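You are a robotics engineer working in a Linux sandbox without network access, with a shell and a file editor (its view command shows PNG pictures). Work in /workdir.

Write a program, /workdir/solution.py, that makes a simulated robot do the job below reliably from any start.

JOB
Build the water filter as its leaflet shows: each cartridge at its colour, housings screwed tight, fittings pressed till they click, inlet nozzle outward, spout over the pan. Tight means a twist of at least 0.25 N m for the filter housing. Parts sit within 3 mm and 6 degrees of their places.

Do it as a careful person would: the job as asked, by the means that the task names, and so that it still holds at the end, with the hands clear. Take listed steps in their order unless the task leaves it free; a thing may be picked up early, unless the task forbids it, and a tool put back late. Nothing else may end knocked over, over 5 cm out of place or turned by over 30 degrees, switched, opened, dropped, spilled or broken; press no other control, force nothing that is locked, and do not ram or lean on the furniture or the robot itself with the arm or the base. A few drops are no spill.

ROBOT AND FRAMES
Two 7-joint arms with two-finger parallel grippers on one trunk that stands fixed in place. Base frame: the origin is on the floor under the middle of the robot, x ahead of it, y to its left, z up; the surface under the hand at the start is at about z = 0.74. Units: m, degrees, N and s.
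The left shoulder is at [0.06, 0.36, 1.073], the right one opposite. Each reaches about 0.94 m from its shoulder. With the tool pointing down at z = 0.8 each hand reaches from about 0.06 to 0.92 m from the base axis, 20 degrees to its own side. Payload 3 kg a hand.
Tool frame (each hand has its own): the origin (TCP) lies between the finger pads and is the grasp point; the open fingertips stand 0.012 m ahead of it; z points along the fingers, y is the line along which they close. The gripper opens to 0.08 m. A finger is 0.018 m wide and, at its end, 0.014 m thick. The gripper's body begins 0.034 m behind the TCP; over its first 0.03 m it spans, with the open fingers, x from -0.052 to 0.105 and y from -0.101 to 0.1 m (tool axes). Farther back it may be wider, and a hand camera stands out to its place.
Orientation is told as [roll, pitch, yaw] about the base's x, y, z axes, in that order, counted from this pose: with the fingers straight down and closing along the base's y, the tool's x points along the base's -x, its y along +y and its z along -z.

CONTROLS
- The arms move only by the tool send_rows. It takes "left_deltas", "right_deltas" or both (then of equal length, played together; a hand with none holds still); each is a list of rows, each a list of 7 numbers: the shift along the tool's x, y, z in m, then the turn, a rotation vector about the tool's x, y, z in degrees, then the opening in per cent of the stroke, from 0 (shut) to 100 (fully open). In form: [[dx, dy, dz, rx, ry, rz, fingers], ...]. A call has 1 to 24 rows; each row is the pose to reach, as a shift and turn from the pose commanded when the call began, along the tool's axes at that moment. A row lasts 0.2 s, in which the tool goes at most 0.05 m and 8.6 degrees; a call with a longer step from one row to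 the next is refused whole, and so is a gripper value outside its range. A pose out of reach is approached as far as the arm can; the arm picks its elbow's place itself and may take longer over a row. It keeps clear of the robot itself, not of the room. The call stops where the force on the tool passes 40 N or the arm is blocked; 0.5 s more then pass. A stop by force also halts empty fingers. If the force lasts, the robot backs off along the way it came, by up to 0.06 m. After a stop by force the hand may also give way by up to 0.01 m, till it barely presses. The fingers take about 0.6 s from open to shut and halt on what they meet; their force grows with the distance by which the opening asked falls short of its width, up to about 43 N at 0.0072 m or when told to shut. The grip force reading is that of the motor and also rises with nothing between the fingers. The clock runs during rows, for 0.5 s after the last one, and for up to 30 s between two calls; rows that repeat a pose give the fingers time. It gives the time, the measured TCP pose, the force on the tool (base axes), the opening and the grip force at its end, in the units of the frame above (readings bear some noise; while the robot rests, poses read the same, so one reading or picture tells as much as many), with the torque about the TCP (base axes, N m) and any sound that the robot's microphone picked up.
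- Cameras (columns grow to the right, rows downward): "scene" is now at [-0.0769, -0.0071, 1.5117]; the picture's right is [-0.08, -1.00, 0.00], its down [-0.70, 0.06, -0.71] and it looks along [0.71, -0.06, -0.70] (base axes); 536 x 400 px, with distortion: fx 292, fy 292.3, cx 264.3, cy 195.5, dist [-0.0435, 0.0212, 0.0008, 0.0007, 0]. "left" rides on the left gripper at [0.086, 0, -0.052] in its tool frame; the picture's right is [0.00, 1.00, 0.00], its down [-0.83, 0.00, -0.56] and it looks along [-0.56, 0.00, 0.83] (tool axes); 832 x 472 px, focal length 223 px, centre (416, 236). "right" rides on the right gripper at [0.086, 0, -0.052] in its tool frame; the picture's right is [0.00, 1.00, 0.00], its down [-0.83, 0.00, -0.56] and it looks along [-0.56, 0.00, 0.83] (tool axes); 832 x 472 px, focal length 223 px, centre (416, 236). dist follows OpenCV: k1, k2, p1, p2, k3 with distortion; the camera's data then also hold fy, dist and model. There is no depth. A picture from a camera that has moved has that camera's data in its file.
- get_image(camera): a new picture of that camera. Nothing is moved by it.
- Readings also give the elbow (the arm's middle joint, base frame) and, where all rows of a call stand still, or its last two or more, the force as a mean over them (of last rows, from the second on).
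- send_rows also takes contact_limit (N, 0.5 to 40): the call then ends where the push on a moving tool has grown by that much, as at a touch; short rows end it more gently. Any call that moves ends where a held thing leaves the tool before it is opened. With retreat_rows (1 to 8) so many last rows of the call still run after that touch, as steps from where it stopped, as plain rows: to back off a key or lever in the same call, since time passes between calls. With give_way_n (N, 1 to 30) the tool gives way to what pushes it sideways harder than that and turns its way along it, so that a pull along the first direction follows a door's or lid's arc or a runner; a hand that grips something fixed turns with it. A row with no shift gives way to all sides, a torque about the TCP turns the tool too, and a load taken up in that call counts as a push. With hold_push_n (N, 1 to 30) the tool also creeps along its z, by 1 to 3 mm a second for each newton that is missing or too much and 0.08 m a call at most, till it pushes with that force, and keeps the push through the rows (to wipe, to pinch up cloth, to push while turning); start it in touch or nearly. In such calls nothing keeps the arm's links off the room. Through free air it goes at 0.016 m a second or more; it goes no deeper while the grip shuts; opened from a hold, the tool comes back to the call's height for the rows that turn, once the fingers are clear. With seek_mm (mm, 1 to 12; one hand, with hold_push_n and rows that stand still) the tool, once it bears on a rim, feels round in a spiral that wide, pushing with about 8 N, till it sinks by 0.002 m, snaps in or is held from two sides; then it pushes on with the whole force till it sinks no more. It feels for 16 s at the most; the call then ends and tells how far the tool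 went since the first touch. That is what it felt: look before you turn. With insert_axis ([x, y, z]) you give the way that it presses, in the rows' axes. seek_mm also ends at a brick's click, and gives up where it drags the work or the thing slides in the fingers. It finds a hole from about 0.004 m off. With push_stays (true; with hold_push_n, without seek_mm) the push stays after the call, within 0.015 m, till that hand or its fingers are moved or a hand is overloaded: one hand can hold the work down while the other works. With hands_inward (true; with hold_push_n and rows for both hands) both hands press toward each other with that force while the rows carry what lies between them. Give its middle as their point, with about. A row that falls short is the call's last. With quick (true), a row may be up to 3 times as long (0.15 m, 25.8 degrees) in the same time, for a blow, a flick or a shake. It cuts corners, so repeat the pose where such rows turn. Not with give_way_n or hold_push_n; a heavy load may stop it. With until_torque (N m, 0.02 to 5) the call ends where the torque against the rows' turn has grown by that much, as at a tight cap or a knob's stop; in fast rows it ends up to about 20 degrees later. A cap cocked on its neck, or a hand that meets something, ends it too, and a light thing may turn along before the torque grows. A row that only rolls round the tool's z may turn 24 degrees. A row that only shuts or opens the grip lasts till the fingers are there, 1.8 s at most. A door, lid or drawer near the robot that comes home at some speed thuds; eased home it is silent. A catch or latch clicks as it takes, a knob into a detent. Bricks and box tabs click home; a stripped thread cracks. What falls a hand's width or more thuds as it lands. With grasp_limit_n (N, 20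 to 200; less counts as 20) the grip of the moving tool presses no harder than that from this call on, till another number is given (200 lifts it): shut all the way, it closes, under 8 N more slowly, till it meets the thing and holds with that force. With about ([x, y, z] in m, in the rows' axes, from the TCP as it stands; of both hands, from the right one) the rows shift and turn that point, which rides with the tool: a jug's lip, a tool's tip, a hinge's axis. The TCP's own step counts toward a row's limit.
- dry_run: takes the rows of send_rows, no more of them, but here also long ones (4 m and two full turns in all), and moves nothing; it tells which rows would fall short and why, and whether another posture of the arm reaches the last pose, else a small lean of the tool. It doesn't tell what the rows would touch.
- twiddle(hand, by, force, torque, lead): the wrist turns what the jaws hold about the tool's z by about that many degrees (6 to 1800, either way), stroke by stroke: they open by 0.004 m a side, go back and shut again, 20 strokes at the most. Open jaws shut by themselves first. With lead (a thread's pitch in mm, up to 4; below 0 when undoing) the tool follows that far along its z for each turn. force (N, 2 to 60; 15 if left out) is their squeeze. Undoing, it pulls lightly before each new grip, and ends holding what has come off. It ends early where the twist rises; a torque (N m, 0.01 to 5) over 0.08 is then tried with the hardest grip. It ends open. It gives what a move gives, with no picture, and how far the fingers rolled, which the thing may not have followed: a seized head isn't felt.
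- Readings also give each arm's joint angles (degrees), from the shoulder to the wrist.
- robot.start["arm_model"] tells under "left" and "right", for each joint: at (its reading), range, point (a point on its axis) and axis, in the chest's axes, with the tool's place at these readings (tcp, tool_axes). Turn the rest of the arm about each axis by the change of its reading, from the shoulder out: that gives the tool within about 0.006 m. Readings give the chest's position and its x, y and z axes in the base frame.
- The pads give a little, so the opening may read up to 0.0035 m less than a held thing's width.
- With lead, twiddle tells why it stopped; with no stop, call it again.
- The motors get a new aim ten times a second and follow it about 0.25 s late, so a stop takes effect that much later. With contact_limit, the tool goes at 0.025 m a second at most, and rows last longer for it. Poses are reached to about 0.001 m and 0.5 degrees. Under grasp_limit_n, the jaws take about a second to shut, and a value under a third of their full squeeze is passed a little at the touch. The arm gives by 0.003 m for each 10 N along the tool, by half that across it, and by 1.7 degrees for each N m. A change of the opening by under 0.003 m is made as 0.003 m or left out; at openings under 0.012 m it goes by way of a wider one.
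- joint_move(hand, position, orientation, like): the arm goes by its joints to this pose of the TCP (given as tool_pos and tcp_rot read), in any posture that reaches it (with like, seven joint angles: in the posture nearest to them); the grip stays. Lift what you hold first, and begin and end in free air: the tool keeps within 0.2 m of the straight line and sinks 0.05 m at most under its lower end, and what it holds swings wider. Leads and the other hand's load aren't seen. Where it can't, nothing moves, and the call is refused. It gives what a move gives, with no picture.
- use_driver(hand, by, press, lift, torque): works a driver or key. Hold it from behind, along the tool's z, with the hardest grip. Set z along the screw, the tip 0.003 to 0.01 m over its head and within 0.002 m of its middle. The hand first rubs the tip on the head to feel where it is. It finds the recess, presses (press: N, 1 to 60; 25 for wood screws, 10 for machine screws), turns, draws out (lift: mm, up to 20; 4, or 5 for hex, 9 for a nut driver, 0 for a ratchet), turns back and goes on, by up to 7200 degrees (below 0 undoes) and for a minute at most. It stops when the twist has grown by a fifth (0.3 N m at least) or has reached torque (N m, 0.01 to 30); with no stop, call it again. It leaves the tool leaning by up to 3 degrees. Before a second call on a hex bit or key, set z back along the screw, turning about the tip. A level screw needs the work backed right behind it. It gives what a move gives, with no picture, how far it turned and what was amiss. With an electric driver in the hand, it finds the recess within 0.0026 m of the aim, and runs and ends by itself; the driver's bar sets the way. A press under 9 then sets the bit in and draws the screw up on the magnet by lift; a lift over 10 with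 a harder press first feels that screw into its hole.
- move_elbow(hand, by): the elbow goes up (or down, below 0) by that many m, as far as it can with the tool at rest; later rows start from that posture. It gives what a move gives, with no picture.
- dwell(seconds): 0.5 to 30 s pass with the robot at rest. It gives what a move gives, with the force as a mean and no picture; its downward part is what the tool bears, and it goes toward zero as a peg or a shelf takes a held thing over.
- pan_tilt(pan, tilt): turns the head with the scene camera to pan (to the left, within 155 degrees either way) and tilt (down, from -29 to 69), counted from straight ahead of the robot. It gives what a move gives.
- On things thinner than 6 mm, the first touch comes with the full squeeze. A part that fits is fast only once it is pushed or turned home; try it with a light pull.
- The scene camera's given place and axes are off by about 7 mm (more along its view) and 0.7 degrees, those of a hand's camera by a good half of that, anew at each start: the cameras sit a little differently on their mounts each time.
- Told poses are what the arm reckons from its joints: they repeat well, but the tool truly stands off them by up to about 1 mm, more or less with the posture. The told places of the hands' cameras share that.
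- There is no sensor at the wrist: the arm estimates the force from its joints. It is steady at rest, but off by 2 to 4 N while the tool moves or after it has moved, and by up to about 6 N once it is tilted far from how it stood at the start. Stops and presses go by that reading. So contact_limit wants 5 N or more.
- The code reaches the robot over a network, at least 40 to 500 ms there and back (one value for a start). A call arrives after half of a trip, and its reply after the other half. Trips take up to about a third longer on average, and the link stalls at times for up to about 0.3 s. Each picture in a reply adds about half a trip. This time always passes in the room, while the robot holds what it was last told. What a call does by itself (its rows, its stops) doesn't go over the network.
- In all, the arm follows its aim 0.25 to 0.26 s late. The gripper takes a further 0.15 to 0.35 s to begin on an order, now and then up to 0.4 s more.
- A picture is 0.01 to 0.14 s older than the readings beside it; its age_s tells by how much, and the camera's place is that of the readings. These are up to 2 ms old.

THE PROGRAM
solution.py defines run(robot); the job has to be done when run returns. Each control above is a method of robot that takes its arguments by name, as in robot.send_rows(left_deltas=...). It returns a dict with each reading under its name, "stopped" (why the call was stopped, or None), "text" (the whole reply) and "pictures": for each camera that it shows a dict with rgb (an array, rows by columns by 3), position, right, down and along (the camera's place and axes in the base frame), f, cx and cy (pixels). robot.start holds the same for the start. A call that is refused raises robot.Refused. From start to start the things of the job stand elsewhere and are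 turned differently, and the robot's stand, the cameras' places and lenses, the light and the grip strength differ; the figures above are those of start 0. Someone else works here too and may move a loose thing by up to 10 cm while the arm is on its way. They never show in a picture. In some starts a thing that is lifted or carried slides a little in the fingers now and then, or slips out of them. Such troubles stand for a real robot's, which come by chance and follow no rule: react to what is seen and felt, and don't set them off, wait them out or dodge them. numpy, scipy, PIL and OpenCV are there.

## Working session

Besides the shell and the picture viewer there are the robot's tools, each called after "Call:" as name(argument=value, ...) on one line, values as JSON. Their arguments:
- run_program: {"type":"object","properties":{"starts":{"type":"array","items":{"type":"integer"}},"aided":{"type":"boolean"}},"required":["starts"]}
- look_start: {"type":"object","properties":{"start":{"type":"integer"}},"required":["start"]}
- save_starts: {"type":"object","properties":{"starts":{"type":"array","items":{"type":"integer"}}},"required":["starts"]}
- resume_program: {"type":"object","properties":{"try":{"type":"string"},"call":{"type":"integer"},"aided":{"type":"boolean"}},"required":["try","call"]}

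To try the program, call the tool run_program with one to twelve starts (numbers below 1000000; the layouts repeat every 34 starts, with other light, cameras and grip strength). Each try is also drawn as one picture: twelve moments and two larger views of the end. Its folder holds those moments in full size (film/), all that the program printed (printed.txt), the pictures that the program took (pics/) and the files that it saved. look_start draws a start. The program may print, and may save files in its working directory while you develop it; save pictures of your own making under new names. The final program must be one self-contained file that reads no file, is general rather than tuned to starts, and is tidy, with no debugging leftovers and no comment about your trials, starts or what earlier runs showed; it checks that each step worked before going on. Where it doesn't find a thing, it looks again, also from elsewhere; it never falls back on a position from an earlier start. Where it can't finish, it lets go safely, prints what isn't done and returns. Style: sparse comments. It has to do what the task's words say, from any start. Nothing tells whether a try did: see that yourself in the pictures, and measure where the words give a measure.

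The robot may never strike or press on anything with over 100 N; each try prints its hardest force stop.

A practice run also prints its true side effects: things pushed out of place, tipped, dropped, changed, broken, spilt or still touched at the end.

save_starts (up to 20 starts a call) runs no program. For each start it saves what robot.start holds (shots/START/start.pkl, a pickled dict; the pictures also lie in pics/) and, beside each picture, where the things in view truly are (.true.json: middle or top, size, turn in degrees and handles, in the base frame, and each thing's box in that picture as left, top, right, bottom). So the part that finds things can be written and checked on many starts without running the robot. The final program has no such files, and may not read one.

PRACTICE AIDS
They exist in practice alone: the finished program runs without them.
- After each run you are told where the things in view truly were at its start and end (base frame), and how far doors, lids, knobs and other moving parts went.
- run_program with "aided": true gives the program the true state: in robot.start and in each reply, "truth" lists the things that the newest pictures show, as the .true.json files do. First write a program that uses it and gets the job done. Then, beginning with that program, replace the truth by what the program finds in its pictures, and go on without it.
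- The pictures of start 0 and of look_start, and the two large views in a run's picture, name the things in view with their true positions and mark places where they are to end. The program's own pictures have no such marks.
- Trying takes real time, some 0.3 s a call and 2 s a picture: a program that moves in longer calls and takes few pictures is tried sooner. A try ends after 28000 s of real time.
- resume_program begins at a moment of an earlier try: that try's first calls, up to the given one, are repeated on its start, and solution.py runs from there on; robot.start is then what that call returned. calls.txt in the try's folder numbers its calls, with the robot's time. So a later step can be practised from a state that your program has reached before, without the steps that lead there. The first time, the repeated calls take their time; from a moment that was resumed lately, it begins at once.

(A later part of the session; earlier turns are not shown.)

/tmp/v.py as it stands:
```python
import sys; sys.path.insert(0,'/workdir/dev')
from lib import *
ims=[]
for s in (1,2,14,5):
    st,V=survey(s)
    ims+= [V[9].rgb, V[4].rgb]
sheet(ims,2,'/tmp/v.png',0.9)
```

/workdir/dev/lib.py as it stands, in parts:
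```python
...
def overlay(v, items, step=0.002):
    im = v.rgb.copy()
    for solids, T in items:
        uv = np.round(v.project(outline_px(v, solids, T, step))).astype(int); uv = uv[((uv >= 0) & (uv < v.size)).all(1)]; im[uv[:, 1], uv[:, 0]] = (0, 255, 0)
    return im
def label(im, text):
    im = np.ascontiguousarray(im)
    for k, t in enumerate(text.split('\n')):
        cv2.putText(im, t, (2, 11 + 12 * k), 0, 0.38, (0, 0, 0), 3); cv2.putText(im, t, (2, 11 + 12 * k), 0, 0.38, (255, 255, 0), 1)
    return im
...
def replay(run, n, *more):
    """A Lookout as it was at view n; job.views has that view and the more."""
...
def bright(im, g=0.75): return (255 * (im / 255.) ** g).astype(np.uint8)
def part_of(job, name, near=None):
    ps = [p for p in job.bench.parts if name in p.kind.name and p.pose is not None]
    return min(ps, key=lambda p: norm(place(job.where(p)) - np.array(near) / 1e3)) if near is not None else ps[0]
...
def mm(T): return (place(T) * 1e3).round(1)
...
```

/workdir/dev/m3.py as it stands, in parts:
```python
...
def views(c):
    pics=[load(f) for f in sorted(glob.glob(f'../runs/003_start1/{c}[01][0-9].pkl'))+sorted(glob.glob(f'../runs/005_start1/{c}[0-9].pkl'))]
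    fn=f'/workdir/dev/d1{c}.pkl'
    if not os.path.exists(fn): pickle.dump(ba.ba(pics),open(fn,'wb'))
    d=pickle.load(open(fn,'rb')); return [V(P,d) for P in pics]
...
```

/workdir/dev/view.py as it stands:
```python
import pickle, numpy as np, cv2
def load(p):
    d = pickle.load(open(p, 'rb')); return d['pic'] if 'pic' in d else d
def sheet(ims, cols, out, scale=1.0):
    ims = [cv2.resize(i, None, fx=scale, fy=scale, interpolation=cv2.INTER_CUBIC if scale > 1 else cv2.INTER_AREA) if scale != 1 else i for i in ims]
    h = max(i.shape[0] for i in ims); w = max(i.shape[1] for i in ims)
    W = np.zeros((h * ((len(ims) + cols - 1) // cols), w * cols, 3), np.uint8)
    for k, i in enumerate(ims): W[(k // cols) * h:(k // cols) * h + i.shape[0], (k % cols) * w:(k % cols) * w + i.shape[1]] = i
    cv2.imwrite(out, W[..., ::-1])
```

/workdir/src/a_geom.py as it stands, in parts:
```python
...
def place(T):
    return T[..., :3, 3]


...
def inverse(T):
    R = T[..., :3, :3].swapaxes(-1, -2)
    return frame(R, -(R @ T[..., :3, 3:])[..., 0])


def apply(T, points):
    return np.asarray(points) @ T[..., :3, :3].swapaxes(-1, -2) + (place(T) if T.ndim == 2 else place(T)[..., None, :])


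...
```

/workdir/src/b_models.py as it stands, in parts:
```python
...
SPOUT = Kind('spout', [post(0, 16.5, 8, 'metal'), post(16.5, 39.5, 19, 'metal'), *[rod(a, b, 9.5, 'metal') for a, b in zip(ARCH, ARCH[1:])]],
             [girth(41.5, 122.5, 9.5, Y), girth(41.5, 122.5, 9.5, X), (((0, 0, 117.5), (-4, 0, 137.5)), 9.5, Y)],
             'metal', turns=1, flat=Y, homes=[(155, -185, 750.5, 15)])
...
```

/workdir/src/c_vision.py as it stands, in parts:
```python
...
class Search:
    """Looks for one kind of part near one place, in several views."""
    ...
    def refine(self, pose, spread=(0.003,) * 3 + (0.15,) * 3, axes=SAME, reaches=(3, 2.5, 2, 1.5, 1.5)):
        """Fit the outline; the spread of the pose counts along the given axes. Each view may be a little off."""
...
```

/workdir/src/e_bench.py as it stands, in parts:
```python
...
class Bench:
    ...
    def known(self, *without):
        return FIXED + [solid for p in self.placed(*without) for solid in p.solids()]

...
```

```bash
cd /workdir; cat src/d_arm.py; cat dev/lib.py; cat dev/hooks.py
```

```text
# The arms.

DOWN = frame(np.diag([-1.0, 1.0, -1.0]))
EASY = np.radians([0, 20, 0, 100, 0, 60, -45])
PALM_CLOUD = Cloud(PALM, 0.01)
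FINGER_CLOUD = Cloud(fingers(0)[4:], 0.004)


class Trouble(Exception):
    """A step didn't go as it should."""


def hand_clearance(poses, gaps, obstacles, cap=0.02):
    """Room round the hand at each pose; its body counts as 2 mm thicker than it is."""
    room = PALM_CLOUD.clearance(poses, obstacles, cap + 0.002) - 0.002
    free = room > min(cap, 0) - 0.002
    out = np.broadcast_to(shift(np.multiply.outer(gaps, Y / 2)), poses.shape)[free]
    sides = np.array([poses[free] @ out, poses[free] @ turn(Z, 180) @ out])
    room[free] = np.minimum(room[free], FINGER_CLOUD.clearance(sides, obstacles, cap).reshape(2, -1).min(0))
    return room


class Arm:
    """One arm. Its anchor turns the poses it tells into the frame of the filter's base; its mount is the camera's pose on the tool."""

    def __init__(self, robot, side):
        self.robot, self.side, self.sign = robot, side, 1 if side == 'left' else -1
        model, picture = robot.start['arm_model'][side], robot.start['pictures'][side]
        chest = frame(np.array(robot.start['chest axes']).T, robot.start['chest position'])
        self.zero, self.limits = np.radians(model['at']), np.radians(model['range']).T
        self.limits[0, 3] = np.radians(30)
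        self.pivots, self.axes = apply(chest, model['point']), unit(np.array(model['axis']) @ chest[:3, :3].T)
        self.tool = chest @ frame(np.array(model['tool_axes']).T, model['tcp'])
        self.read(robot.start)
        u, _, v = np.linalg.svd(np.c_[picture['right'], picture['down'], picture['along']])
        self.anchor, self.mount, self.balance = SAME, inverse(self.told) @ frame(u @ v, picture['position']), np.ones(3)
        self.aim, self.opening, self.load, self.width, self.clicks = self.told, self.gap, None, 0.0, 0

    @property
    def pose(self):
        return self.anchor @ self.told

    def read(self, reply):
        get = lambda name: np.array(reply[f'{self.side}_{name}'])
        self.told = frame(Rotation.from_euler('xyz', get('tcp_rot'), degrees=True).as_matrix(), get('tool_pos')) @ DOWN
        self.gap, self.q = float(get('finger_gap')), np.radians(get('joint angles'))
        self.stopped, self.text = reply['stopped'], reply['text']

    def chain(self, q):
        """Tool poses, and each joint's pivot and axis, for rows of joint angles."""
        T, pivots, axes = self.anchor, [], []
        for pivot, axis, change in zip(self.pivots, self.axes, (q - self.zero).T):
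            K = np.cross(np.eye(3), axis)
            R = np.eye(3) + np.sin(change)[:, None, None] * K + (1 - np.cos(change))[:, None, None] * (K @ K)
            T = T @ frame(R, pivot - R @ pivot)
            pivots.append(T[:, :3, :3] @ pivot + place(T))
            axes.append(T[:, :3, :3] @ axis)
        return T @ self.tool, np.stack(pivots, 1), np.stack(axes, 1)

    def strain(self, q, easy=EASY):
        """How awkward postures are, and the slope of that."""
        weight = np.array([0.15, 0.1, 0.4, 0.1, 0.1, 0.1, 0.02])
        over = q - np.clip(q, self.limits[0] + 0.45, self.limits[1] - 0.45)
        return (weight * (q - easy) ** 2 + 6 * over ** 2).sum(-1), 2 * weight * (q - easy) + 12 * over

    def converge(self, goals, q, easy=None):
        """Joint angles for the goals, going on from q and drawn toward an easy posture; NaN where there are none."""
        q = np.array(np.broadcast_to(q, (len(goals), 7)))
        for k in range(15 if easy is None else 40):
            tool, pivots, axes = self.chain(q)
            error = np.c_[place(goals) - place(tool), 0.3 * rotvec(goals @ inverse(tool))]
            J = np.concatenate([np.cross(axes, place(tool)[:, None] - pivots), 0.3 * axes], 2)
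            pull = -0.25 * self.strain(q, easy)[1] if k < 30 and easy is not None else 0 * q
            rest = error - (pull[:, None] @ J)[:, 0]
            step = pull + (J @ np.linalg.solve(J.swapaxes(1, 2) @ J + 2e-4 * np.eye(6), rest[..., None]))[..., 0]
            step /= np.maximum(1, abs(step).max(1, keepdims=True) / 0.35)
            q = np.clip(q + step, *self.limits + [[0.1], [-0.1]])
        return np.where(norm(error)[:, None] < 0.001, q, np.nan)

    def balls(self, q):
        """Middles and radii of balls that cover the forearm and the wrist."""
        _, pivots, axes = self.chain(q)
        wrist, (forearm, across, down) = pivots[:, 5], -self.sign * axes[:, 4:].swapaxes(0, 1)
        wrist = wrist + across * ((pivots[:, 6] - wrist) * across).sum(1, keepdims=True)
        head = pivots[:, 6] + down * ((wrist - pivots[:, 6]) * down).sum(1, keepdims=True)
        balls = [(pivots[:, 3], 0.11), *[(head + down * t, 0.047) for t in (-0.04, 0, 0.03)], ((head + wrist) / 2, 0.052),
                 *[(wrist + across * t, 0.054) for t in (-0.015, 0.02, 0.055, 0.085)],
                 *[(wrist - forearm * t + across * side, r) for t, side, r in
                   ((0.05, 0.083, 0.05), (0.1, 0.075, 0.048), (0.15, 0.055, 0.05), (0.2, 0.015, 0.064), (0.25, 0, 0.064), (0.31, 0, 0.07))]]
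        return np.stack([middle for middle, _ in balls], 1), np.array([radius for _, radius in balls])

    def link_clearance(self, q, obstacles):
        middles, radii = self.balls(q)
        return (distance(obstacles, middles) - radii).min(1)

    def postures(self, goals, obstacles):
        """The easiest posture for each goal and its cost, which is infinite where there is none."""
        seeds = np.radians([[0, 20, 0, 100, j5, 60, j7] for j5, j7 in ((0, -45), (60, -160), (-60, 70), (60, 70), (-60, -160))])
        best, least, left = np.zeros((len(goals), 7)), np.full(len(goals), np.inf), np.arange(len(goals))
        for elbow in (0, -1, 1):
            easy = EASY + np.eye(7)[2] * elbow
            q = self.converge(np.repeat(goals[left], len(seeds), 0), np.tile(seeds, (len(left), 1)), easy)
            found, q = np.isfinite(q[:, 0]), np.nan_to_num(q)
            room = self.link_clearance(q, obstacles)
            cost = np.where(found & (room > 0.003), self.strain(q)[0] + np.clip(1 - room / 0.02, 0, 1), np.inf)
            k = cost.reshape(len(left), -1).argmin(1) + np.arange(len(left)) * len(seeds)
            best[left], least[left] = q[k], cost[k]
            left = left[np.isinf(cost[k]) & found.reshape(len(left), -1).any(1)]
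            if not len(left):
                break
        x, y, _ = place(inverse(self.anchor) @ goals).T
        across_the_chest = np.maximum(-self.sign * y - 0.05, 0) / 0.15 * np.clip((0.62 - x) / 0.2, 0, 1)
        return best, least + 4 * across_the_chest ** 2

    def clearance(self, poses, obstacles, cap=0.02):
        room = hand_clearance(poses, max(self.gap, self.opening), obstacles, cap)
        if self.load:
            room = np.minimum(room, self.load.kind.cloud.clearance(poses @ self.load.pose, obstacles, cap))
        return room

    def call(self, control, aim=None, **arguments):
        """Use a control and keep track of the commanded pose, of clicks and of the load; True if the arm got there."""
        try:
            self.read(getattr(self.robot, control)(**arguments))
        except self.robot.Refused as refusal:
            raise Trouble(f'{control} was refused: {refusal}')
        arrived = not self.stopped and 'out of reach' not in self.text
        self.aim = aim if arrived and aim is not None else self.told
        self.clicks += any(line.startswith('heard') and ('snap' in line or 'click' in line) for line in self.text.splitlines())
        if self.load and ('left the tool' in (self.stopped or '') or self.gap < self.width / 2):
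            self.let_go().lose()
            raise Trouble('the part slipped out of the fingers')
        return arrived

    def hold(self, part, pose):
        self.load, self.width, part.pose, part.held = part, self.gap, pose, True

    def let_go(self):
        part, self.load = self.load, None
        part.pose, part.held = self.pose @ part.pose, False
        return part

    def slide(self, goal, step=0.02, **options):
        """Go straight to the goal, by that far a row; True if nothing stopped the arm."""
        start, goal = self.aim, inverse(self.anchor) @ goal
        n = int(max(norm(place(goal) - place(start)) / step, norm(rotvec(goal @ inverse(start))) / 0.1)) + 1
        for poses in np.array_split(between(start, goal, np.arange(1, n + 1) / n), (n + 23) // 24):
            steps = inverse(self.aim) @ poses
            rows = np.c_[place(steps), np.degrees(rotvec(steps)), np.full(len(steps), min(100, self.opening / 0.0008))]
            if not self.call('send_rows', poses[-1], **{self.side + '_deltas': rows.tolist()}, **options):
                return False
        return True

    def glide(self, goal, obstacles):
        """Go straight to the goal: briskly in free air, and feeling for a touch where room is short."""
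        poses = between(self.pose, goal, np.linspace(0, 1, int(norm(place(goal) - place(self.pose)) / 0.004) + 2))
        tight = ndimage.maximum_filter1d(self.clearance(poses, obstacles, 0.006) < 0.005, 3)[1:]
        for k in np.flatnonzero(np.r_[tight[1:] != tight[:-1], True]):
            if not self.slide(poses[k + 1], **({'step': 0.003, 'contact_limit': 9} if tight[k] else {})):
                raise Trouble(f'the arm was stopped on its way: {self.stopped}')

    def lower(self, goal, force):
        """Go down toward the goal, and past it, till the push reaches the force; how far above the goal that is."""
        end = lifted(goal, -0.005 - force * 0.00035)
        self.slide(end, max(0.0008, norm(place(end) - place(self.anchor @ self.aim)) / 23.5), contact_limit=force)
        return self.pose[2, 3] - goal[2, 3]

    def grip(self, opening):
        self.opening = opening
        self.slide(self.anchor @ self.aim)

    def look(self):
        self.call('dwell', self.aim, seconds=0.5)
        return View(self, self.robot.get_image(camera=self.side)['pictures'][self.side])

    def way_out(self, pose, obstacles):
        """The way up from a pose that has the most room, per unit of height, and how high it stays free."""
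        rises = np.arange(0, 0.3, 0.008)
        ways = np.array([Z, Z - X * 0.4, Z - X, Z + Y * 0.5, Z - Y * 0.5, Z - X * 0.7 + Y, Z - X * 0.7 - Y, Z + X * 0.4])
        rooms = []
        for way in ways:
            rooms.append(self.clearance(shift(np.outer(rises, way)) @ pose, obstacles, 0.008))
            if rooms[-1].min() >= min(0.006, rooms[-1][0] - 0.001):
                return way, np.inf
        k = np.argmax([room[1:].min() for room in rooms])
        tight = rooms[k] < min(0.0005, rooms[k][0] - 0.001)
        return ways[k], pose[2, 3] + rises[tight][0] - 0.008 if tight.any() else np.inf

    def route(self, goal, q, obstacles, least):
        """Poses and postures that lead to the goal through free air, above the least height but no higher than need be.

        The first and the last leg are straight; the joints turn evenly in those between.
        """
        ends, postures = np.array([self.pose, goal]), np.array([self.q, q])
        ways, ceilings = (np.array(x) for x in zip(*[self.way_out(end, obstacles) for end in ends]))
        tight = min(0.008, self.link_clearance(postures, obstacles).min() - 0.005)
        heights = sorted([0, *np.arange(0.8, 1.07, 0.02), 1.1, 1.15], key=lambda height: (height < least, abs(height - least)))
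        for back, height in [(0, h) for h in heights] + list(itertools.product((0.1, 0.2, 0.3), (0.96, 1.02, 1.08, 1.15))):
            raised = shift(ways * np.maximum(np.minimum(height, ceilings) - ends[:, 2, 3], 0)[:, None]) @ ends
            over = self.converge(raised, postures)
            if np.isnan(over).any():
                raised = shift(-0.4 * np.maximum(raised[:, 2, 3] - ends[:, 2, 3], 0)[:, None] * X) @ raised
                over = self.converge(raised, postures)
                legs = np.vstack([between(a, b, np.linspace(0.1, 1, 20)) for a, b in zip(ends, raised)])
                if np.isnan(over).any() or self.clearance(legs, obstacles).min() < 0.004:
                    continue
            drawn = self.converge(shift(-np.clip(raised[:, 0, 3] + 0.2, 0, back)[:, None] * X) @ raised, over)
            stops = np.array([over[0], *drawn[np.isfinite(drawn[:, 0]) & (back > 0)], over[1]])
            path = np.vstack([np.linspace(a, b, int(abs(b - a).max() / 0.025) + 2) for a, b in zip(stops, stops[1:])])
            poses = self.chain(path)[0]
            near = norm(place(poses)[:, None] - place(raised)) + 0.1 * norm(rotvec(poses[:, None] @ inverse(raised)))
            if self.link_clearance(path, obstacles).min() > tight and \
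                    (self.clearance(poses, obstacles) >= np.minimum(0.004 + 0.3 * near.min(1), 0.014)).all():
                return raised, stops
        return None, None

    def rise(self, obstacles, height=0.93):
        way, ceiling = self.way_out(self.pose, obstacles)
        if min(height, ceiling) > self.pose[2, 3] + 0.002:
            self.glide(shift(way * (min(height, ceiling) - self.pose[2, 3])) @ self.pose, obstacles)

    def escape(self, obstacles):
        """Rise; where that seems to be barred or is stopped, feel for a way up."""
        with contextlib.suppress(Trouble):
            self.rise(obstacles)
        for way in (Z, unit(Z - self.pose[:3, 2]), unit(Z - X), Z):
            if self.pose[2, 3] < 0.9:
                self.slide(shift(way * min(0.92 - self.pose[2, 3], 0.2)) @ self.pose, 0.005, contact_limit=7)

    def fly(self, goal, q, obstacles, least=0.0):
        """Go to the place from which a straight leg leads down to the goal; False if there is no way."""
        raised, stops = self.route(goal, q, obstacles, least)
        if raised is None:
            return False
        if norm(place(raised[0]) - place(self.pose)) > 0.002:
            self.glide(raised[0], obstacles)
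        path = [p for a, b in zip(stops, stops[1:]) if abs(b - a).max() > 0.02
                for p in np.linspace(a, b, int(abs(b - a).max() / 1.2) + 2)[1:]] or stops[-1:]
        for pose, like in zip([*self.chain(np.array(path))[0][:-1], raised[1]], path):
            told = inverse(self.anchor) @ pose
            orientation = Rotation.from_matrix((told @ DOWN)[:3, :3]).as_euler('xyz', degrees=True)
            if not self.call('joint_move', told, hand=self.side, position=place(told).tolist(),
                             orientation=orientation.tolist(), like=np.degrees(like).tolist()):
                raise Trouble(f'the arm was stopped on its way: {self.stopped}')
        return True

    def reach(self, goals, costs, obstacles, height=0.0):
        """Go to that height above the cheapest of the goals that the arm can get to; which one that is."""
        ranked = np.argsort(costs)[:min(480, np.isfinite(costs).sum())]
        for order in (ranked[k:k + 60] for k in range(0, len(ranked), 60)):
            q, strain = self.postures(goals[order], obstacles)
< truncated lines 254-277 >
...['position'])
def toolpose(r, side): return frame(Rotation.from_euler('xyz', r[side + '_tcp_rot'], degrees=True).as_matrix(), r[side + '_tool_pos']) @ DOWN
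def mkview(arm, d, fix=SAME):
    arm.gap = d.get('gap', 0.08); arm.told = d['pose'] if 'pose' in d else fix @ campose(d['pic']) @ inverse(CAM)
    v = View(arm, d['pic']); v.target = d.get('target'); return v
def cal(arm, views, key):
    f = f'/workdir/dev/cache/cal{key}.pkl'
    if not os.path.exists(f):
        e = calibrate(arm, views); pickle.dump((arm.mount, arm.anchor, arm.balance, e), open(f, 'wb'))
    arm.mount, arm.anchor, arm.balance, arm.e = pickle.load(open(f, 'rb'))
def session(s):
    d = f'/workdir/runs/007_start{s}'; st = pickle.load(open(d + '/start.pkl', 'rb')); out = {}
    for c in 'LR':
        arm = FakeArm(c)
        for f in sorted(glob.glob(f'{d}/{c}_*.pkl'), key=lambda f: f[-7:]): out.setdefault(f.split('_')[-2], []).append(mkview(arm, pickle.load(open(f, 'rb'))))
        cal(arm, [v for v in out['base'] if v.arm is arm], f's{s}{c}')
    for t in st['truth']: t['p'] = np.array(t['centre']) - place(st['S'])
    return st, out
SETS = {int(d.split('start')[1]): d for d in sorted(glob.glob('/workdir/runs/00[45]_start*')) if os.path.exists(d + '/R4.pkl')}
def survey(s):
    d = SETS[s]; st = pickle.load(open(d + '/start.pkl', 'rb')); out = []; r = pickle.load(open(f'/workdir/shots/{s}/start.pkl', 'rb'))
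    for c, side in zip('LR', ('left', 'right')):
        arm = FakeArm(c); fix = toolpose(r, side) @ CAM @ inverse(campose(r['pictures'][side]))
        vs = [mkview(arm, pickle.load(open(f'{d}/{c}{k}.pkl', 'rb')), fix) for k in range(5)]; cal(arm, vs, f'{s}{c}'); out += vs
    st['S'] = shift(st['C'] - [0.0005, 0, 0])
    for t in st['truth']: t['p'] = np.array(t['centre']) - place(st['S'])
    return st, out
def outline_px(v, solids, T, step=0.001):
    eye = apply(inverse(T), place(v.pose)); P = np.vstack([s.outline(eye, step)[0] for s in solids])
    ok = (cast(solids, eye, P - eye, 1e-4) > 0.999) & (distance(solids, P) > -1e-4); P = apply(T, P[ok]); return P[apply(inverse(v.pose), P)[:, 2] > 0.01]
def draw(v, solids, T, half=None, size=240, step=0.001, centre=None):
    P = outline_px(v, solids, T, step); c = place(T) if centre is None else np.array(centre); eye = place(v.pose)
    half = half or (norm(P - c).max() * 1.25 if len(P) else 0.03)
    a = unit(c - eye); r = unit(np.cross(a, Z + 0.05 * X)); d = np.cross(a, r); t = np.linspace(-half, half, size)
    im = cv2.remap(v.rgb, v.project(c + t[None, :, None] * r + t[:, None, None] * d).astype(np.float32), None, cv2.INTER_CUBIC)
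    Q = eye + (P - eye) * (norm(c - eye) / ((P - eye) @ a))[:, None] - c
    uv = np.round((np.c_[Q @ r, Q @ d] / half + 1) / 2 * (size - 1)).astype(int); uv = uv[((uv >= 0) & (uv < size)).all(1)]
    im[uv[:, 1], uv[:, 0]] = (0, 255, 0); return im
def overlay(v, items, step=0.002):
    im = v.rgb.copy()
    for solids, T in items:
        uv = np.round(v.project(outline_px(v, solids, T, step))).astype(int); uv = uv[((uv >= 0) & (uv < v.size)).all(1)]; im[uv[:, 1], uv[:, 0]] = (0, 255, 0)
    return im
def label(im, text):
    im = np.ascontiguousarray(im)
    for k, t in enumerate(text.split('\n')):
        cv2.putText(im, t, (2, 11 + 12 * k), 0, 0.38, (0, 0, 0), 3); cv2.putText(im, t, (2, 11 + 12 * k), 0, 0.38, (255, 255, 0), 1)
    return im
def show(S,f,w,size=300):
    kind=S.kind; rel=inverse(w.pose)@f.pose
    P,n,off,st=w.edges(kind.seen,rel,1.5); m=np.minimum(2*st,1)*np.exp(-(off/0.8)**2)
    c=w.view.project(place(f.pose)[None])[0]; uv=w.view.pixels(apply(rel,P)); h=abs(uv-c).max()*1.2
    M=np.array([[size/2/h,0,size/2-c[0]*size/2/h],[0,size/2/h,size/2-c[1]*size/2/h]])
    im=cv2.warpAffine((255*(w.view.rgb/255.)**0.7).astype(np.uint8),M,(size,size),flags=cv2.INTER_CUBIC)
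    for (u,v),k in zip(uv@M[:,:2].T+M[:,2],m): cv2.circle(im,(int(u),int(v)),1,(int(255*(1-k)),int(255*k),0),-1)
    return im
ims=[]
KINDS={k.name:k for k in LARGE+SMALL}
def loadv(f):
    d=pickle.load(open(f,'rb')); a=FakeArm('x'); a.anchor,a.mount,a.balance,a.told,a.gap=d['anchor'],d['mount'],d['balance'],d['tool'],d['gap']
    L=d['lens']; v=View(a,dict(rgb=d['rgb'],f=L[0,0],cx=L[0,2]+0.5,cy=L[1,2]+0.5)); v.parts=[(KINDS[n],(a.anchor@a.told@T if h else T)) for n,T,h in d['parts'] if T is not None]; v.name=os.path.basename(f)[:-4]; return v
def crop(v,c,half=0.04,size=400,lines=False):
    im=draw(v,[s for k,T in v.parts for s in moved(T,k.solids) if norm(place(T)-c)<half*1.5]+SOCKETS if lines else ROOM[3:],SAME,half,size,centre=c); return label((255*(im/255.)**0.8).astype(np.uint8),v.name)
def RUN(r): return glob.glob(f'/workdir/runs/{r}')[0] if '_' in r else None
class RArm(FakeArm):
    load = None
    pose = property(lambda s: s.anchor @ s.told)
    def look(s): return s.view
def replay(run, n, *more):
    """A Lookout as it was at view n; job.views has that view and the more."""
    job = Job.__new__(Job); job.bench = Bench(); job.views = []
    for k in (n, *more)[::-1]:
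        d = pickle.load(open(f'/workdir/runs/{run}/v{k:03d}.pkl', 'rb')); a = RArm(d['side'])
        a.anchor, a.mount, a.balance, a.told, a.gap = d['anchor'], d['mount'], d['balance'], d['tool'], d['gap']
        L = d['lens']; a.view = View(a, dict(rgb=cv2.imdecode(d['png'], 1), f=L[0, 0], cx=L[0, 2] + 0.5, cy=L[1, 2] + 0.5)); a.view.n = k; job.views.insert(0, a.view)
    for p, (_, T, h) in zip(job.bench.parts, d['parts']):
        p.pose, p.held = T, h
        if h: a.load = p
    job.arm, job.arms = a, [a]
    return job
def bright(im, g=0.75): return (255 * (im / 255.) ** g).astype(np.uint8)
def part_of(job, name, near=None):
    ps = [p for p in job.bench.parts if name in p.kind.name and p.pose is not None]
    return min(ps, key=lambda p: norm(place(job.where(p)) - np.array(near) / 1e3)) if near is not None else ps[0]
def checkpoint(run, call):
    """The Job as it was at a checkpoint (no robot)."""
    d = pickle.load(open(f'/workdir/runs/{run}/ck{call:04d}.pkl', 'rb'))
    class R: start = d['start']
    job = Job(R); parts = job.bench.parts; seats = [s for step in STEPS for s in step]
    for a, s in zip(job.arms, d['arms']): vars(a).update(s)
    for p, s in zip(parts, d['parts']): vars(p).update(s)
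    job.arm = job.arms[d['arm']]
    for k, v in d['done'].items(): parts[v].seat = seats[k]
    return job
def mm(T): return (place(T) * 1e3).round(1)
def showplan(pl): return f'{pl.cost:.1f} {pl.arm.side[0]} w{pl.width * 1e3:.0f}+{(pl.gap - pl.width) * 1e3:.0f} lean {angle((pl.part.pose @ pl.tool)[:3, 2], -Z):.0f} tcp {mm(pl.tool)}' if pl else 'none'


# ---- development hooks (not part of the solution) ----
import pickle, time as _time, traceback as _tb, io as _io, os as _os
LOG = open('log.txt', 'w')
_S = dict(calls=0, t='0', views=0, t0=_time.time(), note='', ck=0)
KINDS = {k.name: k for k in LARGE + SMALL}
SEATS = [s for step in STEPS for s in step]
def log(*a):
    LOG.write(' '.join(str(x) for x in a) + '\n'); LOG.flush()
def mm(T): return '(%.1f %.1f %.1f)' % tuple(place(T) * 1e3)
def tilt(T): return '%.0f' % angle(T[:3, 2], Z)
def clock(): return f"[c{_S['calls']} t{_S['t']} r{_time.time() - _S['t0']:.0f} u{_time.process_time():.0f}]"
class _Robot:
    def __init__(s, robot): s.r, s.start, s.Refused = robot, robot.start, robot.Refused
    def __getattr__(s, name):
        def f(**k):
            out = getattr(s.r, name)(**k); _S['calls'] += 1; _S['t'] = out.get('time_s', _S['t']); _S['reply'] = out; return out
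        return f
def wrap(cls, name):
    def deco(f):
        old = getattr(cls, name); setattr(cls, name, lambda *a, **k: f(old, *a, **k))
    return deco
@wrap(Arm, 'call')
def _(old, self, control, aim=None, **k):
    try:
        return old(self, control, aim, **k)
    finally:
        keep = [l for l in self.text.split('\n') if l.strip() and not (l.startswith(('left_', 'right_', 'chest', 'head', 'time_s')) or 'joints allow' in l or 'stops so far' in l)]
        keep = [l.replace('the force on the tool changed by as much as was asked', 'touch').split('; the commanded pose')[0] for l in keep]
        o = {a: b for a, b in k.items() if not a.endswith('deltas') and a not in ('hand', 'position', 'orientation', 'like', 'seconds')}
        e = f" dq={np.abs(np.degrees(self.q) - k['like']).max():.0f}" if control == 'joint_move' else ''
        log(f"    c{_S['calls']} {_S['t']} {self.side[0]} {control[:5]} {o or ''} p={mm(self.pose)} F={np.round(_S['reply'].get(self.side + '_contact_force', 0)).tolist()} gap={self.gap * 1e3:.1f}{e} {'! ' + str(keep) if keep else ''}")
@wrap(Arm, 'look')
def _(old, arm):
    v = old(arm); _S['views'] += 1; v.n = _S['views']
    d = dict(png=cv2.imencode('.png', v.rgb)[1], lens=v.lens, tool=v.tool, gap=v.gap, anchor=arm.anchor, mount=arm.mount, balance=arm.balance, side=arm.side,
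             parts=[(p.kind.name, p.pose, p.held) for p in _S['job'].bench.parts], truth=_S['reply'].get('truth'), call=_S['calls'])
    pickle.dump(d, open(f'v{v.n:03d}.pkl', 'wb')); return v
@wrap(Arm, 'lower')
def _(old, arm, goal, force):
    h = old(arm, goal, force); log(f'   lower {force} N -> {h * 1e3:.1f} clicks {arm.clicks} xy {((place(arm.pose) - place(goal))[:2] * 1e3).round(1)}'); return h
@wrap(Search, 'best')
def _(old, s, starts, given=()):
    f = _S['found'] = old(s, starts, given); return f
@wrap(Search, 'refine')
def _(old, s, *a, **k):
    f = old(s, *a, **k); _S.setdefault('refined', []).append((s.kind, f)); del _S['refined'][:-24]; return f
def sight(f): return f'q {f.quality:.2f} e {f.edges:.2f} f {f.fill:.2f} s {f.seen:.1f} lead {f.lead:.2f}' if f else 'none'
@wrap(Lookout, 'locate')
def _(old, job, part, views, resting):
    b = part.pose
    try: old(job, part, views, resting)
    finally:
        log(f"  LOCATE v{[v.n for v in views]} {part.kind.name} {mm(b)} -> {mm(part.pose) + ' tilt ' + tilt(part.pose) + ' turn %.1f' % mismatch(part.kind, b, part.pose)[1] if part.pose is not None else 'LOST'} {sight(_S['found'])}")
@wrap(Lookout, 'inspect')
def _(old, job, *r):
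    part = job.arm.load; b = part.pose; _S['refined'] = []
    try: return old(job, *r)
    finally:
        if part.held:
            T = job.arm.pose @ part.pose; fs = [f for _, f in _S['refined']]; k = int(np.argmin([abs(f.pose - T).max() for f in fs])) if fs else 0
            log(f"  INHAND v{_S['views']} {mm(b)} d {((place(part.pose) - place(b)) * 1e3).round(1)} r {np.degrees(rotvec(part.pose @ inverse(b))).round(1)} #{k} {sight(fs[k]) if fs else ''}")
@wrap(Lookout, 'audit')
def _(old, job, views, parts):
    _S['refined'] = []
    try: old(job, views, parts)
    finally: log(f'   audit v{views[0].n}', *[f'{k.name[:4]} {f.edges:.2f}/{f.fill:.2f}/{f.seen:.1f}' for k, f in _S['refined']])
_align = align
def align(*a):
    x, e = _align(*a); _S['align'] = (x, e); return x, e
@wrap(Lookout, 'register')
def _(old, job, views, point):
    old(job, views, point); x, e = _S['align']; log(f'   register {(x[[0, 1, 3]] * 1e3).round(1)} n {len(e)} e {e.mean() if len(e) else 0:.2f}')
_calibrate = calibrate
def calibrate(arm, views):
    e = _calibrate(arm, views); log('CALIBRATE', arm.side, len(views), round(e, 2), mm(inverse(arm.anchor))); return e
@wrap(Bench, 'sweep')
def _(old, bench, kind, views, *a):
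    was = bench.missing(kind); old(bench, kind, views, *a)
    for p in was:
        if p.pose is not None: log(f"  FOUND {kind.name} {mm(p.pose)} tilt {tilt(p.pose)} az {np.degrees(np.arctan2(p.pose[1, 2], p.pose[0, 2])):.0f} least {a[-1]} last {sight(_S['found'])}")
def show(pl): return f'{pl.cost:.1f} {pl.arm.side[0]} w{pl.width * 1e3:.0f}+{(pl.gap - pl.width) * 1e3:.0f} lean {angle((pl.part.pose @ pl.tool)[:3, 2], -Z):.0f}' if pl else 'none'
for _n in ('direct', 'stand', 'fetch'):
    @wrap(Job, _n)
    def _(old, job, part, seat, obs, n=_n):
        t = _time.time(); pl = old(job, part, seat, obs); log(f"  plan {n} {part.kind.name} {mm(part.pose)} tilt {tilt(part.pose)} {'w/o' if len(obs) < len(job.bench.known(part)) else ''} {show(pl)} {_time.time() - t:.1f}s"); return pl
for _n in ('take', 'insert', 'set_down', 'press', 'centre', 'screw', 'search', 'recover', 'make_room'):
    @wrap(Job, _n)
    def _(old, job, *a, n=_n):
        what = f'{a[0].stage} {a[0].part.kind.name} {show(a[0])} tcp {mm(a[0].tool)}' if n == 'take' else a[0].kind.name if a and hasattr(a[0], 'kind') else ''
        log(f' {n.upper()} {what} {clock()}')
        try: return old(job, *a)
        except Trouble as e:
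            if n == 'recover' or n == 'set_down': log(' trouble in', n, e)
            raise
@wrap(Worker, 'carry')
def _(old, job, *a):
    T = old(job, *a); log(f'  carried to {mm(T)} tilt {tilt(T)} lean {angle(job.arm.pose[:3, 2], -Z):.0f} {clock()}'); return T
def _state(job):
    parts = job.bench.parts; plain = lambda o: {k: v for k, v in vars(o).items() if k not in ('robot', 'kind', 'load', 'seat')}
    return dict(arms=[plain(a) for a in job.arms], arm=job.arms.index(job.arm), parts=[plain(p) for p in parts], views=_S['views'], calls=_S['calls'],
                done={SEATS.index(p.seat): k for k, p in enumerate(parts) if p.seat}, start=_S['start'])
def restore(job, d):
    parts = job.bench.parts
    for a, s in zip(job.arms, d['arms']): vars(a).update(s)
    for p, s in zip(parts, d['parts']): vars(p).update(s)
    job.arm = job.arms[d['arm']]
    for k, v in d['done'].items(): parts[v].seat = SEATS[k]
    _S['views'], _S['calls'] = d['views'], d['calls']
@wrap(Job, 'advance')
def _(old, job, seat, slack):
    if not job.arm.load: pickle.dump(_state(job), open(f"ck{_S['calls']:04d}.pkl", 'wb'))
    log(f'== {seat.kind.name} {mm(seat.pose)} {clock()}')
    if _S['calls'] > LIMIT or _time.time() - _S['t0'] > REAL or SEATS.index(seat) >= STOP: raise KeyboardInterrupt
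    try:
        old(job, seat, slack); part = next((p for p in job.bench.parts if p.seat is seat), None)
    except (Trouble, ValueError) as e:
        log(' TROUBLE', e if isinstance(e, Trouble) else _tb.format_exc()); _S['troubles'] = _S.get('troubles', 0) + 1
        if _S['troubles'] > TROUBLES: raise KeyboardInterrupt
        raise
    if part: log(f'DONE {seat.kind.name} off {((place(part.pose) - place(seat.pose)) * 1e3).round(1)} turn {mismatch(seat.kind, seat.pose, part.pose)[1]:.1f} {clock()}')
@wrap(Lookout, 'begin')
def _(old, job, robot):
    _S['job'] = job
    restore(job, _S['resume']) if RESUME else old(job, robot)
    log('MISSING', [p.kind.name for p in job.bench.missing()], clock())
RESUME, LIMIT, REAL, STOP, TROUBLES = None, 4000, 9000, 99, 12
_run = run
def run(robot):
    r = _S['robot'] = _Robot(robot)
    if RESUME:
        _S['resume'] = pickle.load(open(RESUME, 'rb')); r.start = _S['resume']['start']
    _S['start'] = {**r.start, 'pictures': {k: {a: b for a, b in v.items() if a != 'rgb'} for k, v in r.start['pictures'].items()}}
    try: _run(r)
    except KeyboardInterrupt: log('CUT SHORT'); print('cut short')
    except Exception: log(_tb.format_exc()); print('exception')
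    log('END', clock())
```

```bash
cd /workdir; sed -n '254,268p' src/d_arm.py; cat dev/py; cat dev/v.py dev/w.py; head -12 dev/lib.py; grep -h "LOCATE.*spout " runs/024_start*/log.txt | grep -v collar | cut -c1-170
```

```text
            q = self.converge(lifted(goals[order], height), q)
            totals = np.nan_to_num(costs[order] + 0.5 * strain + 0.1 * abs(q - self.q).max(1), nan=np.inf, posinf=np.inf)
            for k in np.argsort(totals)[:min(3, np.isfinite(totals).sum())]:
                goal = lifted(goals[order[k]], height)
                if self.fly(goal, q[k], obstacles):
                    if norm(place(goal) - place(self.pose)) > 0.002:
                        self.glide(goal, obstacles)
                    return order[k]
        raise Trouble('the place is out of reach')

    def solids(self):
        """The arm, roughly, as an obstacle for the other one."""
        pivots = self.chain(self.q[None])[1][0] * 1e3
        joints = [pivots[0], pivots[3], pivots[5], pivots[6]]
        return moved(self.pose, PALM + fingers(self.gap)) + [rod(a, b, 150, 'any') for a, b in zip(joints, joints[1:])]
#!/bin/bash
cd /workdir; OMP_NUM_THREADS=1 OPENBLAS_NUM_THREADS=1 PYTHONPATH=/workdir/dev:$PYTHONPATH exec python "$@"
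# v.py RUN x y z half n n n ... : crops round a place, with the known parts outlined if half is negative
from lib import *
run=sys.argv[1]; c=np.array(sys.argv[2:5],float)/1e3; half=float(sys.argv[5])/1e3; ims=[]
for n in map(int,sys.argv[6:]):
    job=replay(run,n); v=job.views[0]
    sol=[s for p in job.bench.parts if p.pose is not None and norm(place(job.where(p))-c)<abs(half)+p.kind.radius for s in moved(job.where(p),p.kind.solids)] if half<0 else []
    ims.append(label(bright(draw(v,sol or ROOM[3:4],SAME,abs(half),300,0.003 if abs(half)>0.06 else 0.0015,c)),f'v{n}'))
while len(ims)%4 and len(ims)>4: ims.append(ims[0]*0)
cv2.imwrite('/workdir/dev/o.png',np.vstack([np.hstack(ims[k:k+4]) for k in range(0,len(ims),4)])[...,::-1])
# w.py RUN:n ... : whole views with the known parts outlined
from lib import *
ims=[]
for a in sys.argv[1:]:
    run,n=a.split(':'); job=replay(run,int(n)); v=job.views[0]
    ims.append(label(cv2.resize(bright(overlay(v,[(p.kind.solids,job.where(p)) for p in job.bench.parts if p.pose is not None],0.003),0.85),(624,354),interpolation=cv2.INTER_AREA),a))
if len(ims)%2 and len(ims)>1: ims.append(ims[0]*0)
cv2.imwrite('/workdir/dev/o.png',np.vstack([np.hstack(ims[k:k+2]) for k in range(0,len(ims),2)])[...,::-1])
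import glob, pickle, os, time, sys
for _f in sorted(glob.glob('/workdir/src/[a-z]_*.py')): exec(compile(open(_f).read(), _f, 'exec'))
from view import sheet, load
np.set_printoptions(precision=3, suppress=True, linewidth=200)
CAM = frame(np.array([[0, 1, 0], [-0.8265, 0, -0.563], [-0.563, 0, 0.8265]]).T, (0.086, 0, -0.052))
class FakeArm:
    def __init__(s, side): s.side = side; s.mount = CAM; s.anchor = SAME; s.gap = 0.08; s.balance = np.ones(3)
def campose(P):
    u, _, v = np.linalg.svd(np.c_[P['right'], P['down'], P['along']]); return frame(u @ v, P['position'])
def toolpose(r, side): return frame(Rotation.from_euler('xyz', r[side + '_tcp_rot'], degrees=True).as_matrix(), r[side + '_tool_pos']) @ DOWN
def mkview(arm, d, fix=SAME):
    arm.gap = d.get('gap', 0.08); arm.told = d['pose'] if 'pose' in d else fix @ campose(d['pic']) @ inverse(CAM)
  LOCATE v[48, 49] spout (153.1 -185.6 829.1) -> (149.4 -181.1 833.3) tilt 4 turn 3.6 q 0.45 e 0.39 f 0.22 s 1.9 lead 0.26
  LOCATE v[51, 52] spout (-229.7 -359.8 749.9) -> (-227.7 -358.1 749.5) tilt 90 turn 1.4 q 0.55 e 0.45 f 0.74 s 2.2 lead 0.91
  LOCATE v[56, 57] spout (153.4 -185.3 829.1) -> LOST q 0.40 e 0.37 f 0.12 s 1.8 lead 0.08
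  LOCATE v[184, 185] spout (140.3 -266.1 757.6) -> (140.1 -265.8 758.5) tilt 90 turn 2.5 q 0.57 e 0.47 f 0.81 s 3.8 lead 1.00
  LOCATE v[189, 190] spout (149.2 -262.7 758.5) -> (148.7 -262.3 758.5) tilt 90 turn 0.0 q 0.50 e 0.40 f 0.80 s 1.9 lead 0.53
  LOCATE v[215, 216] spout (159.8 -185.1 829.1) -> (158.8 -184.9 833.3) tilt 1 turn 4.5 q 0.56 e 0.56 f -0.00 s 1.6 lead 0.36
  LOCATE v[28, 29] spout (153.0 -185.5 829.1) -> (153.9 -192.5 829.1) tilt 0 turn 8.6 q 0.48 e 0.40 f 0.31 s 1.9 lead 0.16
  LOCATE v[177, 178] spout (-216.7 122.8 749.5) -> (-215.9 124.2 749.5) tilt 90 turn 0.1 q 0.59 e 0.49 f 0.68 s 1.8 lead 0.41
  LOCATE v[180, 181] spout (-230.0 60.2 749.5) -> (-229.5 60.1 749.5) tilt 90 turn 0.1 q 0.56 e 0.46 f 0.71 s 2.4 lead 0.83
  LOCATE v[182, 183] spout (-229.5 60.1 749.5) -> (-229.8 60.0 749.5) tilt 90 turn 0.1 q 0.59 e 0.49 f 0.76 s 1.8 lead 0.59
  LOCATE v[186, 187] spout (45.4 -126.7 864.3) -> LOST q 0.20 e 0.18 f 0.07 s 2.3 lead 1.00
  LOCATE v[200, 201] spout (-7.8 -117.8 800.8) -> (-7.1 -118.5 798.9) tilt 79 turn 7.5 q 0.57 e 0.47 f 0.73 s 2.1 lead 0.55
  LOCATE v[217, 218] spout (-4.0 -123.6 801.7) -> (-8.2 -117.3 801.5) tilt 78 turn 142.2 q 0.56 e 0.46 f 0.54 s 2.6 lead 0.51
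  LOCATE v[217, 218, 219, 220] spout (-8.2 -117.3 801.5) -> (-8.0 -119.6 805.4) tilt 80 turn 4.8 q 0.61 e 0.51 f 0.63 s 5.3 lead 0.84
  LOCATE v[190, 191] spout (152.0 -188.0 829.1) -> (143.5 -187.3 829.1) tilt 0 turn 3.7 q 0.62 e 0.52 f 0.52 s 1.5 lead 0.23
  LOCATE v[190, 191, 192, 193] spout (143.5 -187.3 829.1) -> (147.9 -186.1 829.1) tilt 0 turn 0.1 q 0.59 e 0.49 f 0.40 s 4.5 lead 0.68
  LOCATE v[194, 195] spout (147.9 -186.1 829.1) -> (144.6 -187.2 829.1) tilt 0 turn 0.7 q 0.72 e 0.62 f 0.55 s 1.5 lead 0.43
  LOCATE v[198, 199] spout (37.9 -134.4 858.1) -> (41.4 -135.7 861.9) tilt 3 turn 4.1 q 0.66 e 0.56 f 0.58 s 2.2 lead 0.75
  LOCATE v[171, 172] spout (153.9 -185.5 829.1) -> (150.9 -185.9 829.1) tilt 0 turn 0.4 q 0.62 e 0.52 f 0.57 s 1.5 lead 0.38
  LOCATE v[30, 31] spout (152.8 -185.7 829.1) -> LOST q 0.36 e 0.26 f 0.50 s 2.7 lead 0.53
  LOCATE v[170, 171] spout (152.5 -187.6 829.1) -> (145.7 -187.2 837.7) tilt 2 turn 2.4 q 0.56 e 0.46 f 0.62 s 1.6 lead 0.35
  LOCATE v[170, 171, 172, 173] spout (145.7 -187.2 837.7) -> (153.2 -185.9 829.1) tilt 0 turn 4.2 q 0.60 e 0.50 f 0.52 s 3.9 lead 0.78
  LOCATE v[174, 175] spout (153.2 -185.9 829.1) -> (153.0 -185.2 829.1) tilt 0 turn 0.1 q 0.64 e 0.54 f 0.55 s 1.5 lead 0.47
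  LOCATE v[24, 25] spout (153.4 -185.5 829.1) -> (152.5 -184.8 829.1) tilt 0 turn 0.1 q 0.50 e 0.40 f 0.41 s 1.7 lead 0.50
  LOCATE v[27, 28] spout (-229.6 300.1 752.4) -> (-230.2 299.5 749.5) tilt 90 turn 0.6 q 0.53 e 0.43 f 0.67 s 2.5 lead 0.86
  LOCATE v[176, 177] spout (153.1 -185.8 829.1) -> (152.3 -186.0 829.1) tilt 0 turn 0.1 q 0.64 e 0.54 f 0.55 s 1.5 lead 0.42
```

```bash
cd /workdir; cat > dev/t1.py <<'E'
from lib import *
cases=[('024_start3',30,31),('024_start11',56,57),('024_start7',170,171),('024_start13',190,191),('024_start12',28,29),('024_start11',48,49)]
ims=[]
for run,*ns in cases:
    job=replay(run,*ns); p=part_of(job,'spout' ); p=[q for q in job.bench.parts if q.kind is SPOUT][0]
    S=Search(SPOUT,job.views,job.bench.known(p),place(p.pose),0.02)
    f=S.refine(p.pose)
    print(run,mm(p.pose),mm(f.pose),round(f.edges,2),round(f.fill,2),[round(float(apply(inverse(w.pose),place(p.pose))[2]),3) for w in S.windows])
    ims.append(np.vstack([label(cv2.resize(bright(overlay(v,[(SPOUT.solids,p.pose)],0.002)),(555,315),interpolation=cv2.INTER_AREA),f'{run} {v.n}') for v in job.views[1:]]))
cv2.imwrite('/workdir/dev/o.png',np.vstack([np.hstack(ims[:3]),np.hstack(ims[3:])])[...,::-1])
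E
dev/py dev/t1.py
```

```text
024_start3 [ 152.8 -185.7  829.1] [ 152.6 -185.8  829.1] 0.4 0.32 [0.114, 0.197]
024_start11 [ 153.4 -185.3  829.1] [ 153.5 -186.   829.7] 0.38 -0.02 [0.096, 0.179]
024_start7 [ 152.5 -187.6  829.1] [ 149.5 -186.5  825.4] 0.51 0.58 [0.171, 0.19]
024_start13 [ 152.  -188.   829.1] [ 149.4 -188.4  826.7] 0.44 0.54 [0.162, 0.18]
024_start12 [ 153.  -185.5  829.1] [ 152.5 -184.5  828.5] 0.42 0.19 [0.091, 0.126]Traceback (most recent call last):
  File "/workdir/dev/t1.py", line 7, in <module>
    f=S.refine(p.pose)
  File "/workdir/src/c_vision.py", line 252, in refine
    cameras = inverse(np.array([w.pose for w in self.windows]))
  File "/workdir/src/a_geom.py", line 54, in inverse
    R = T[..., :3, :3].swapaxes(-1, -2)
        ~^^^^^^^^^^^^^
IndexError: too many indices for array: array is 1-dimensional, but 2 were indexed
```

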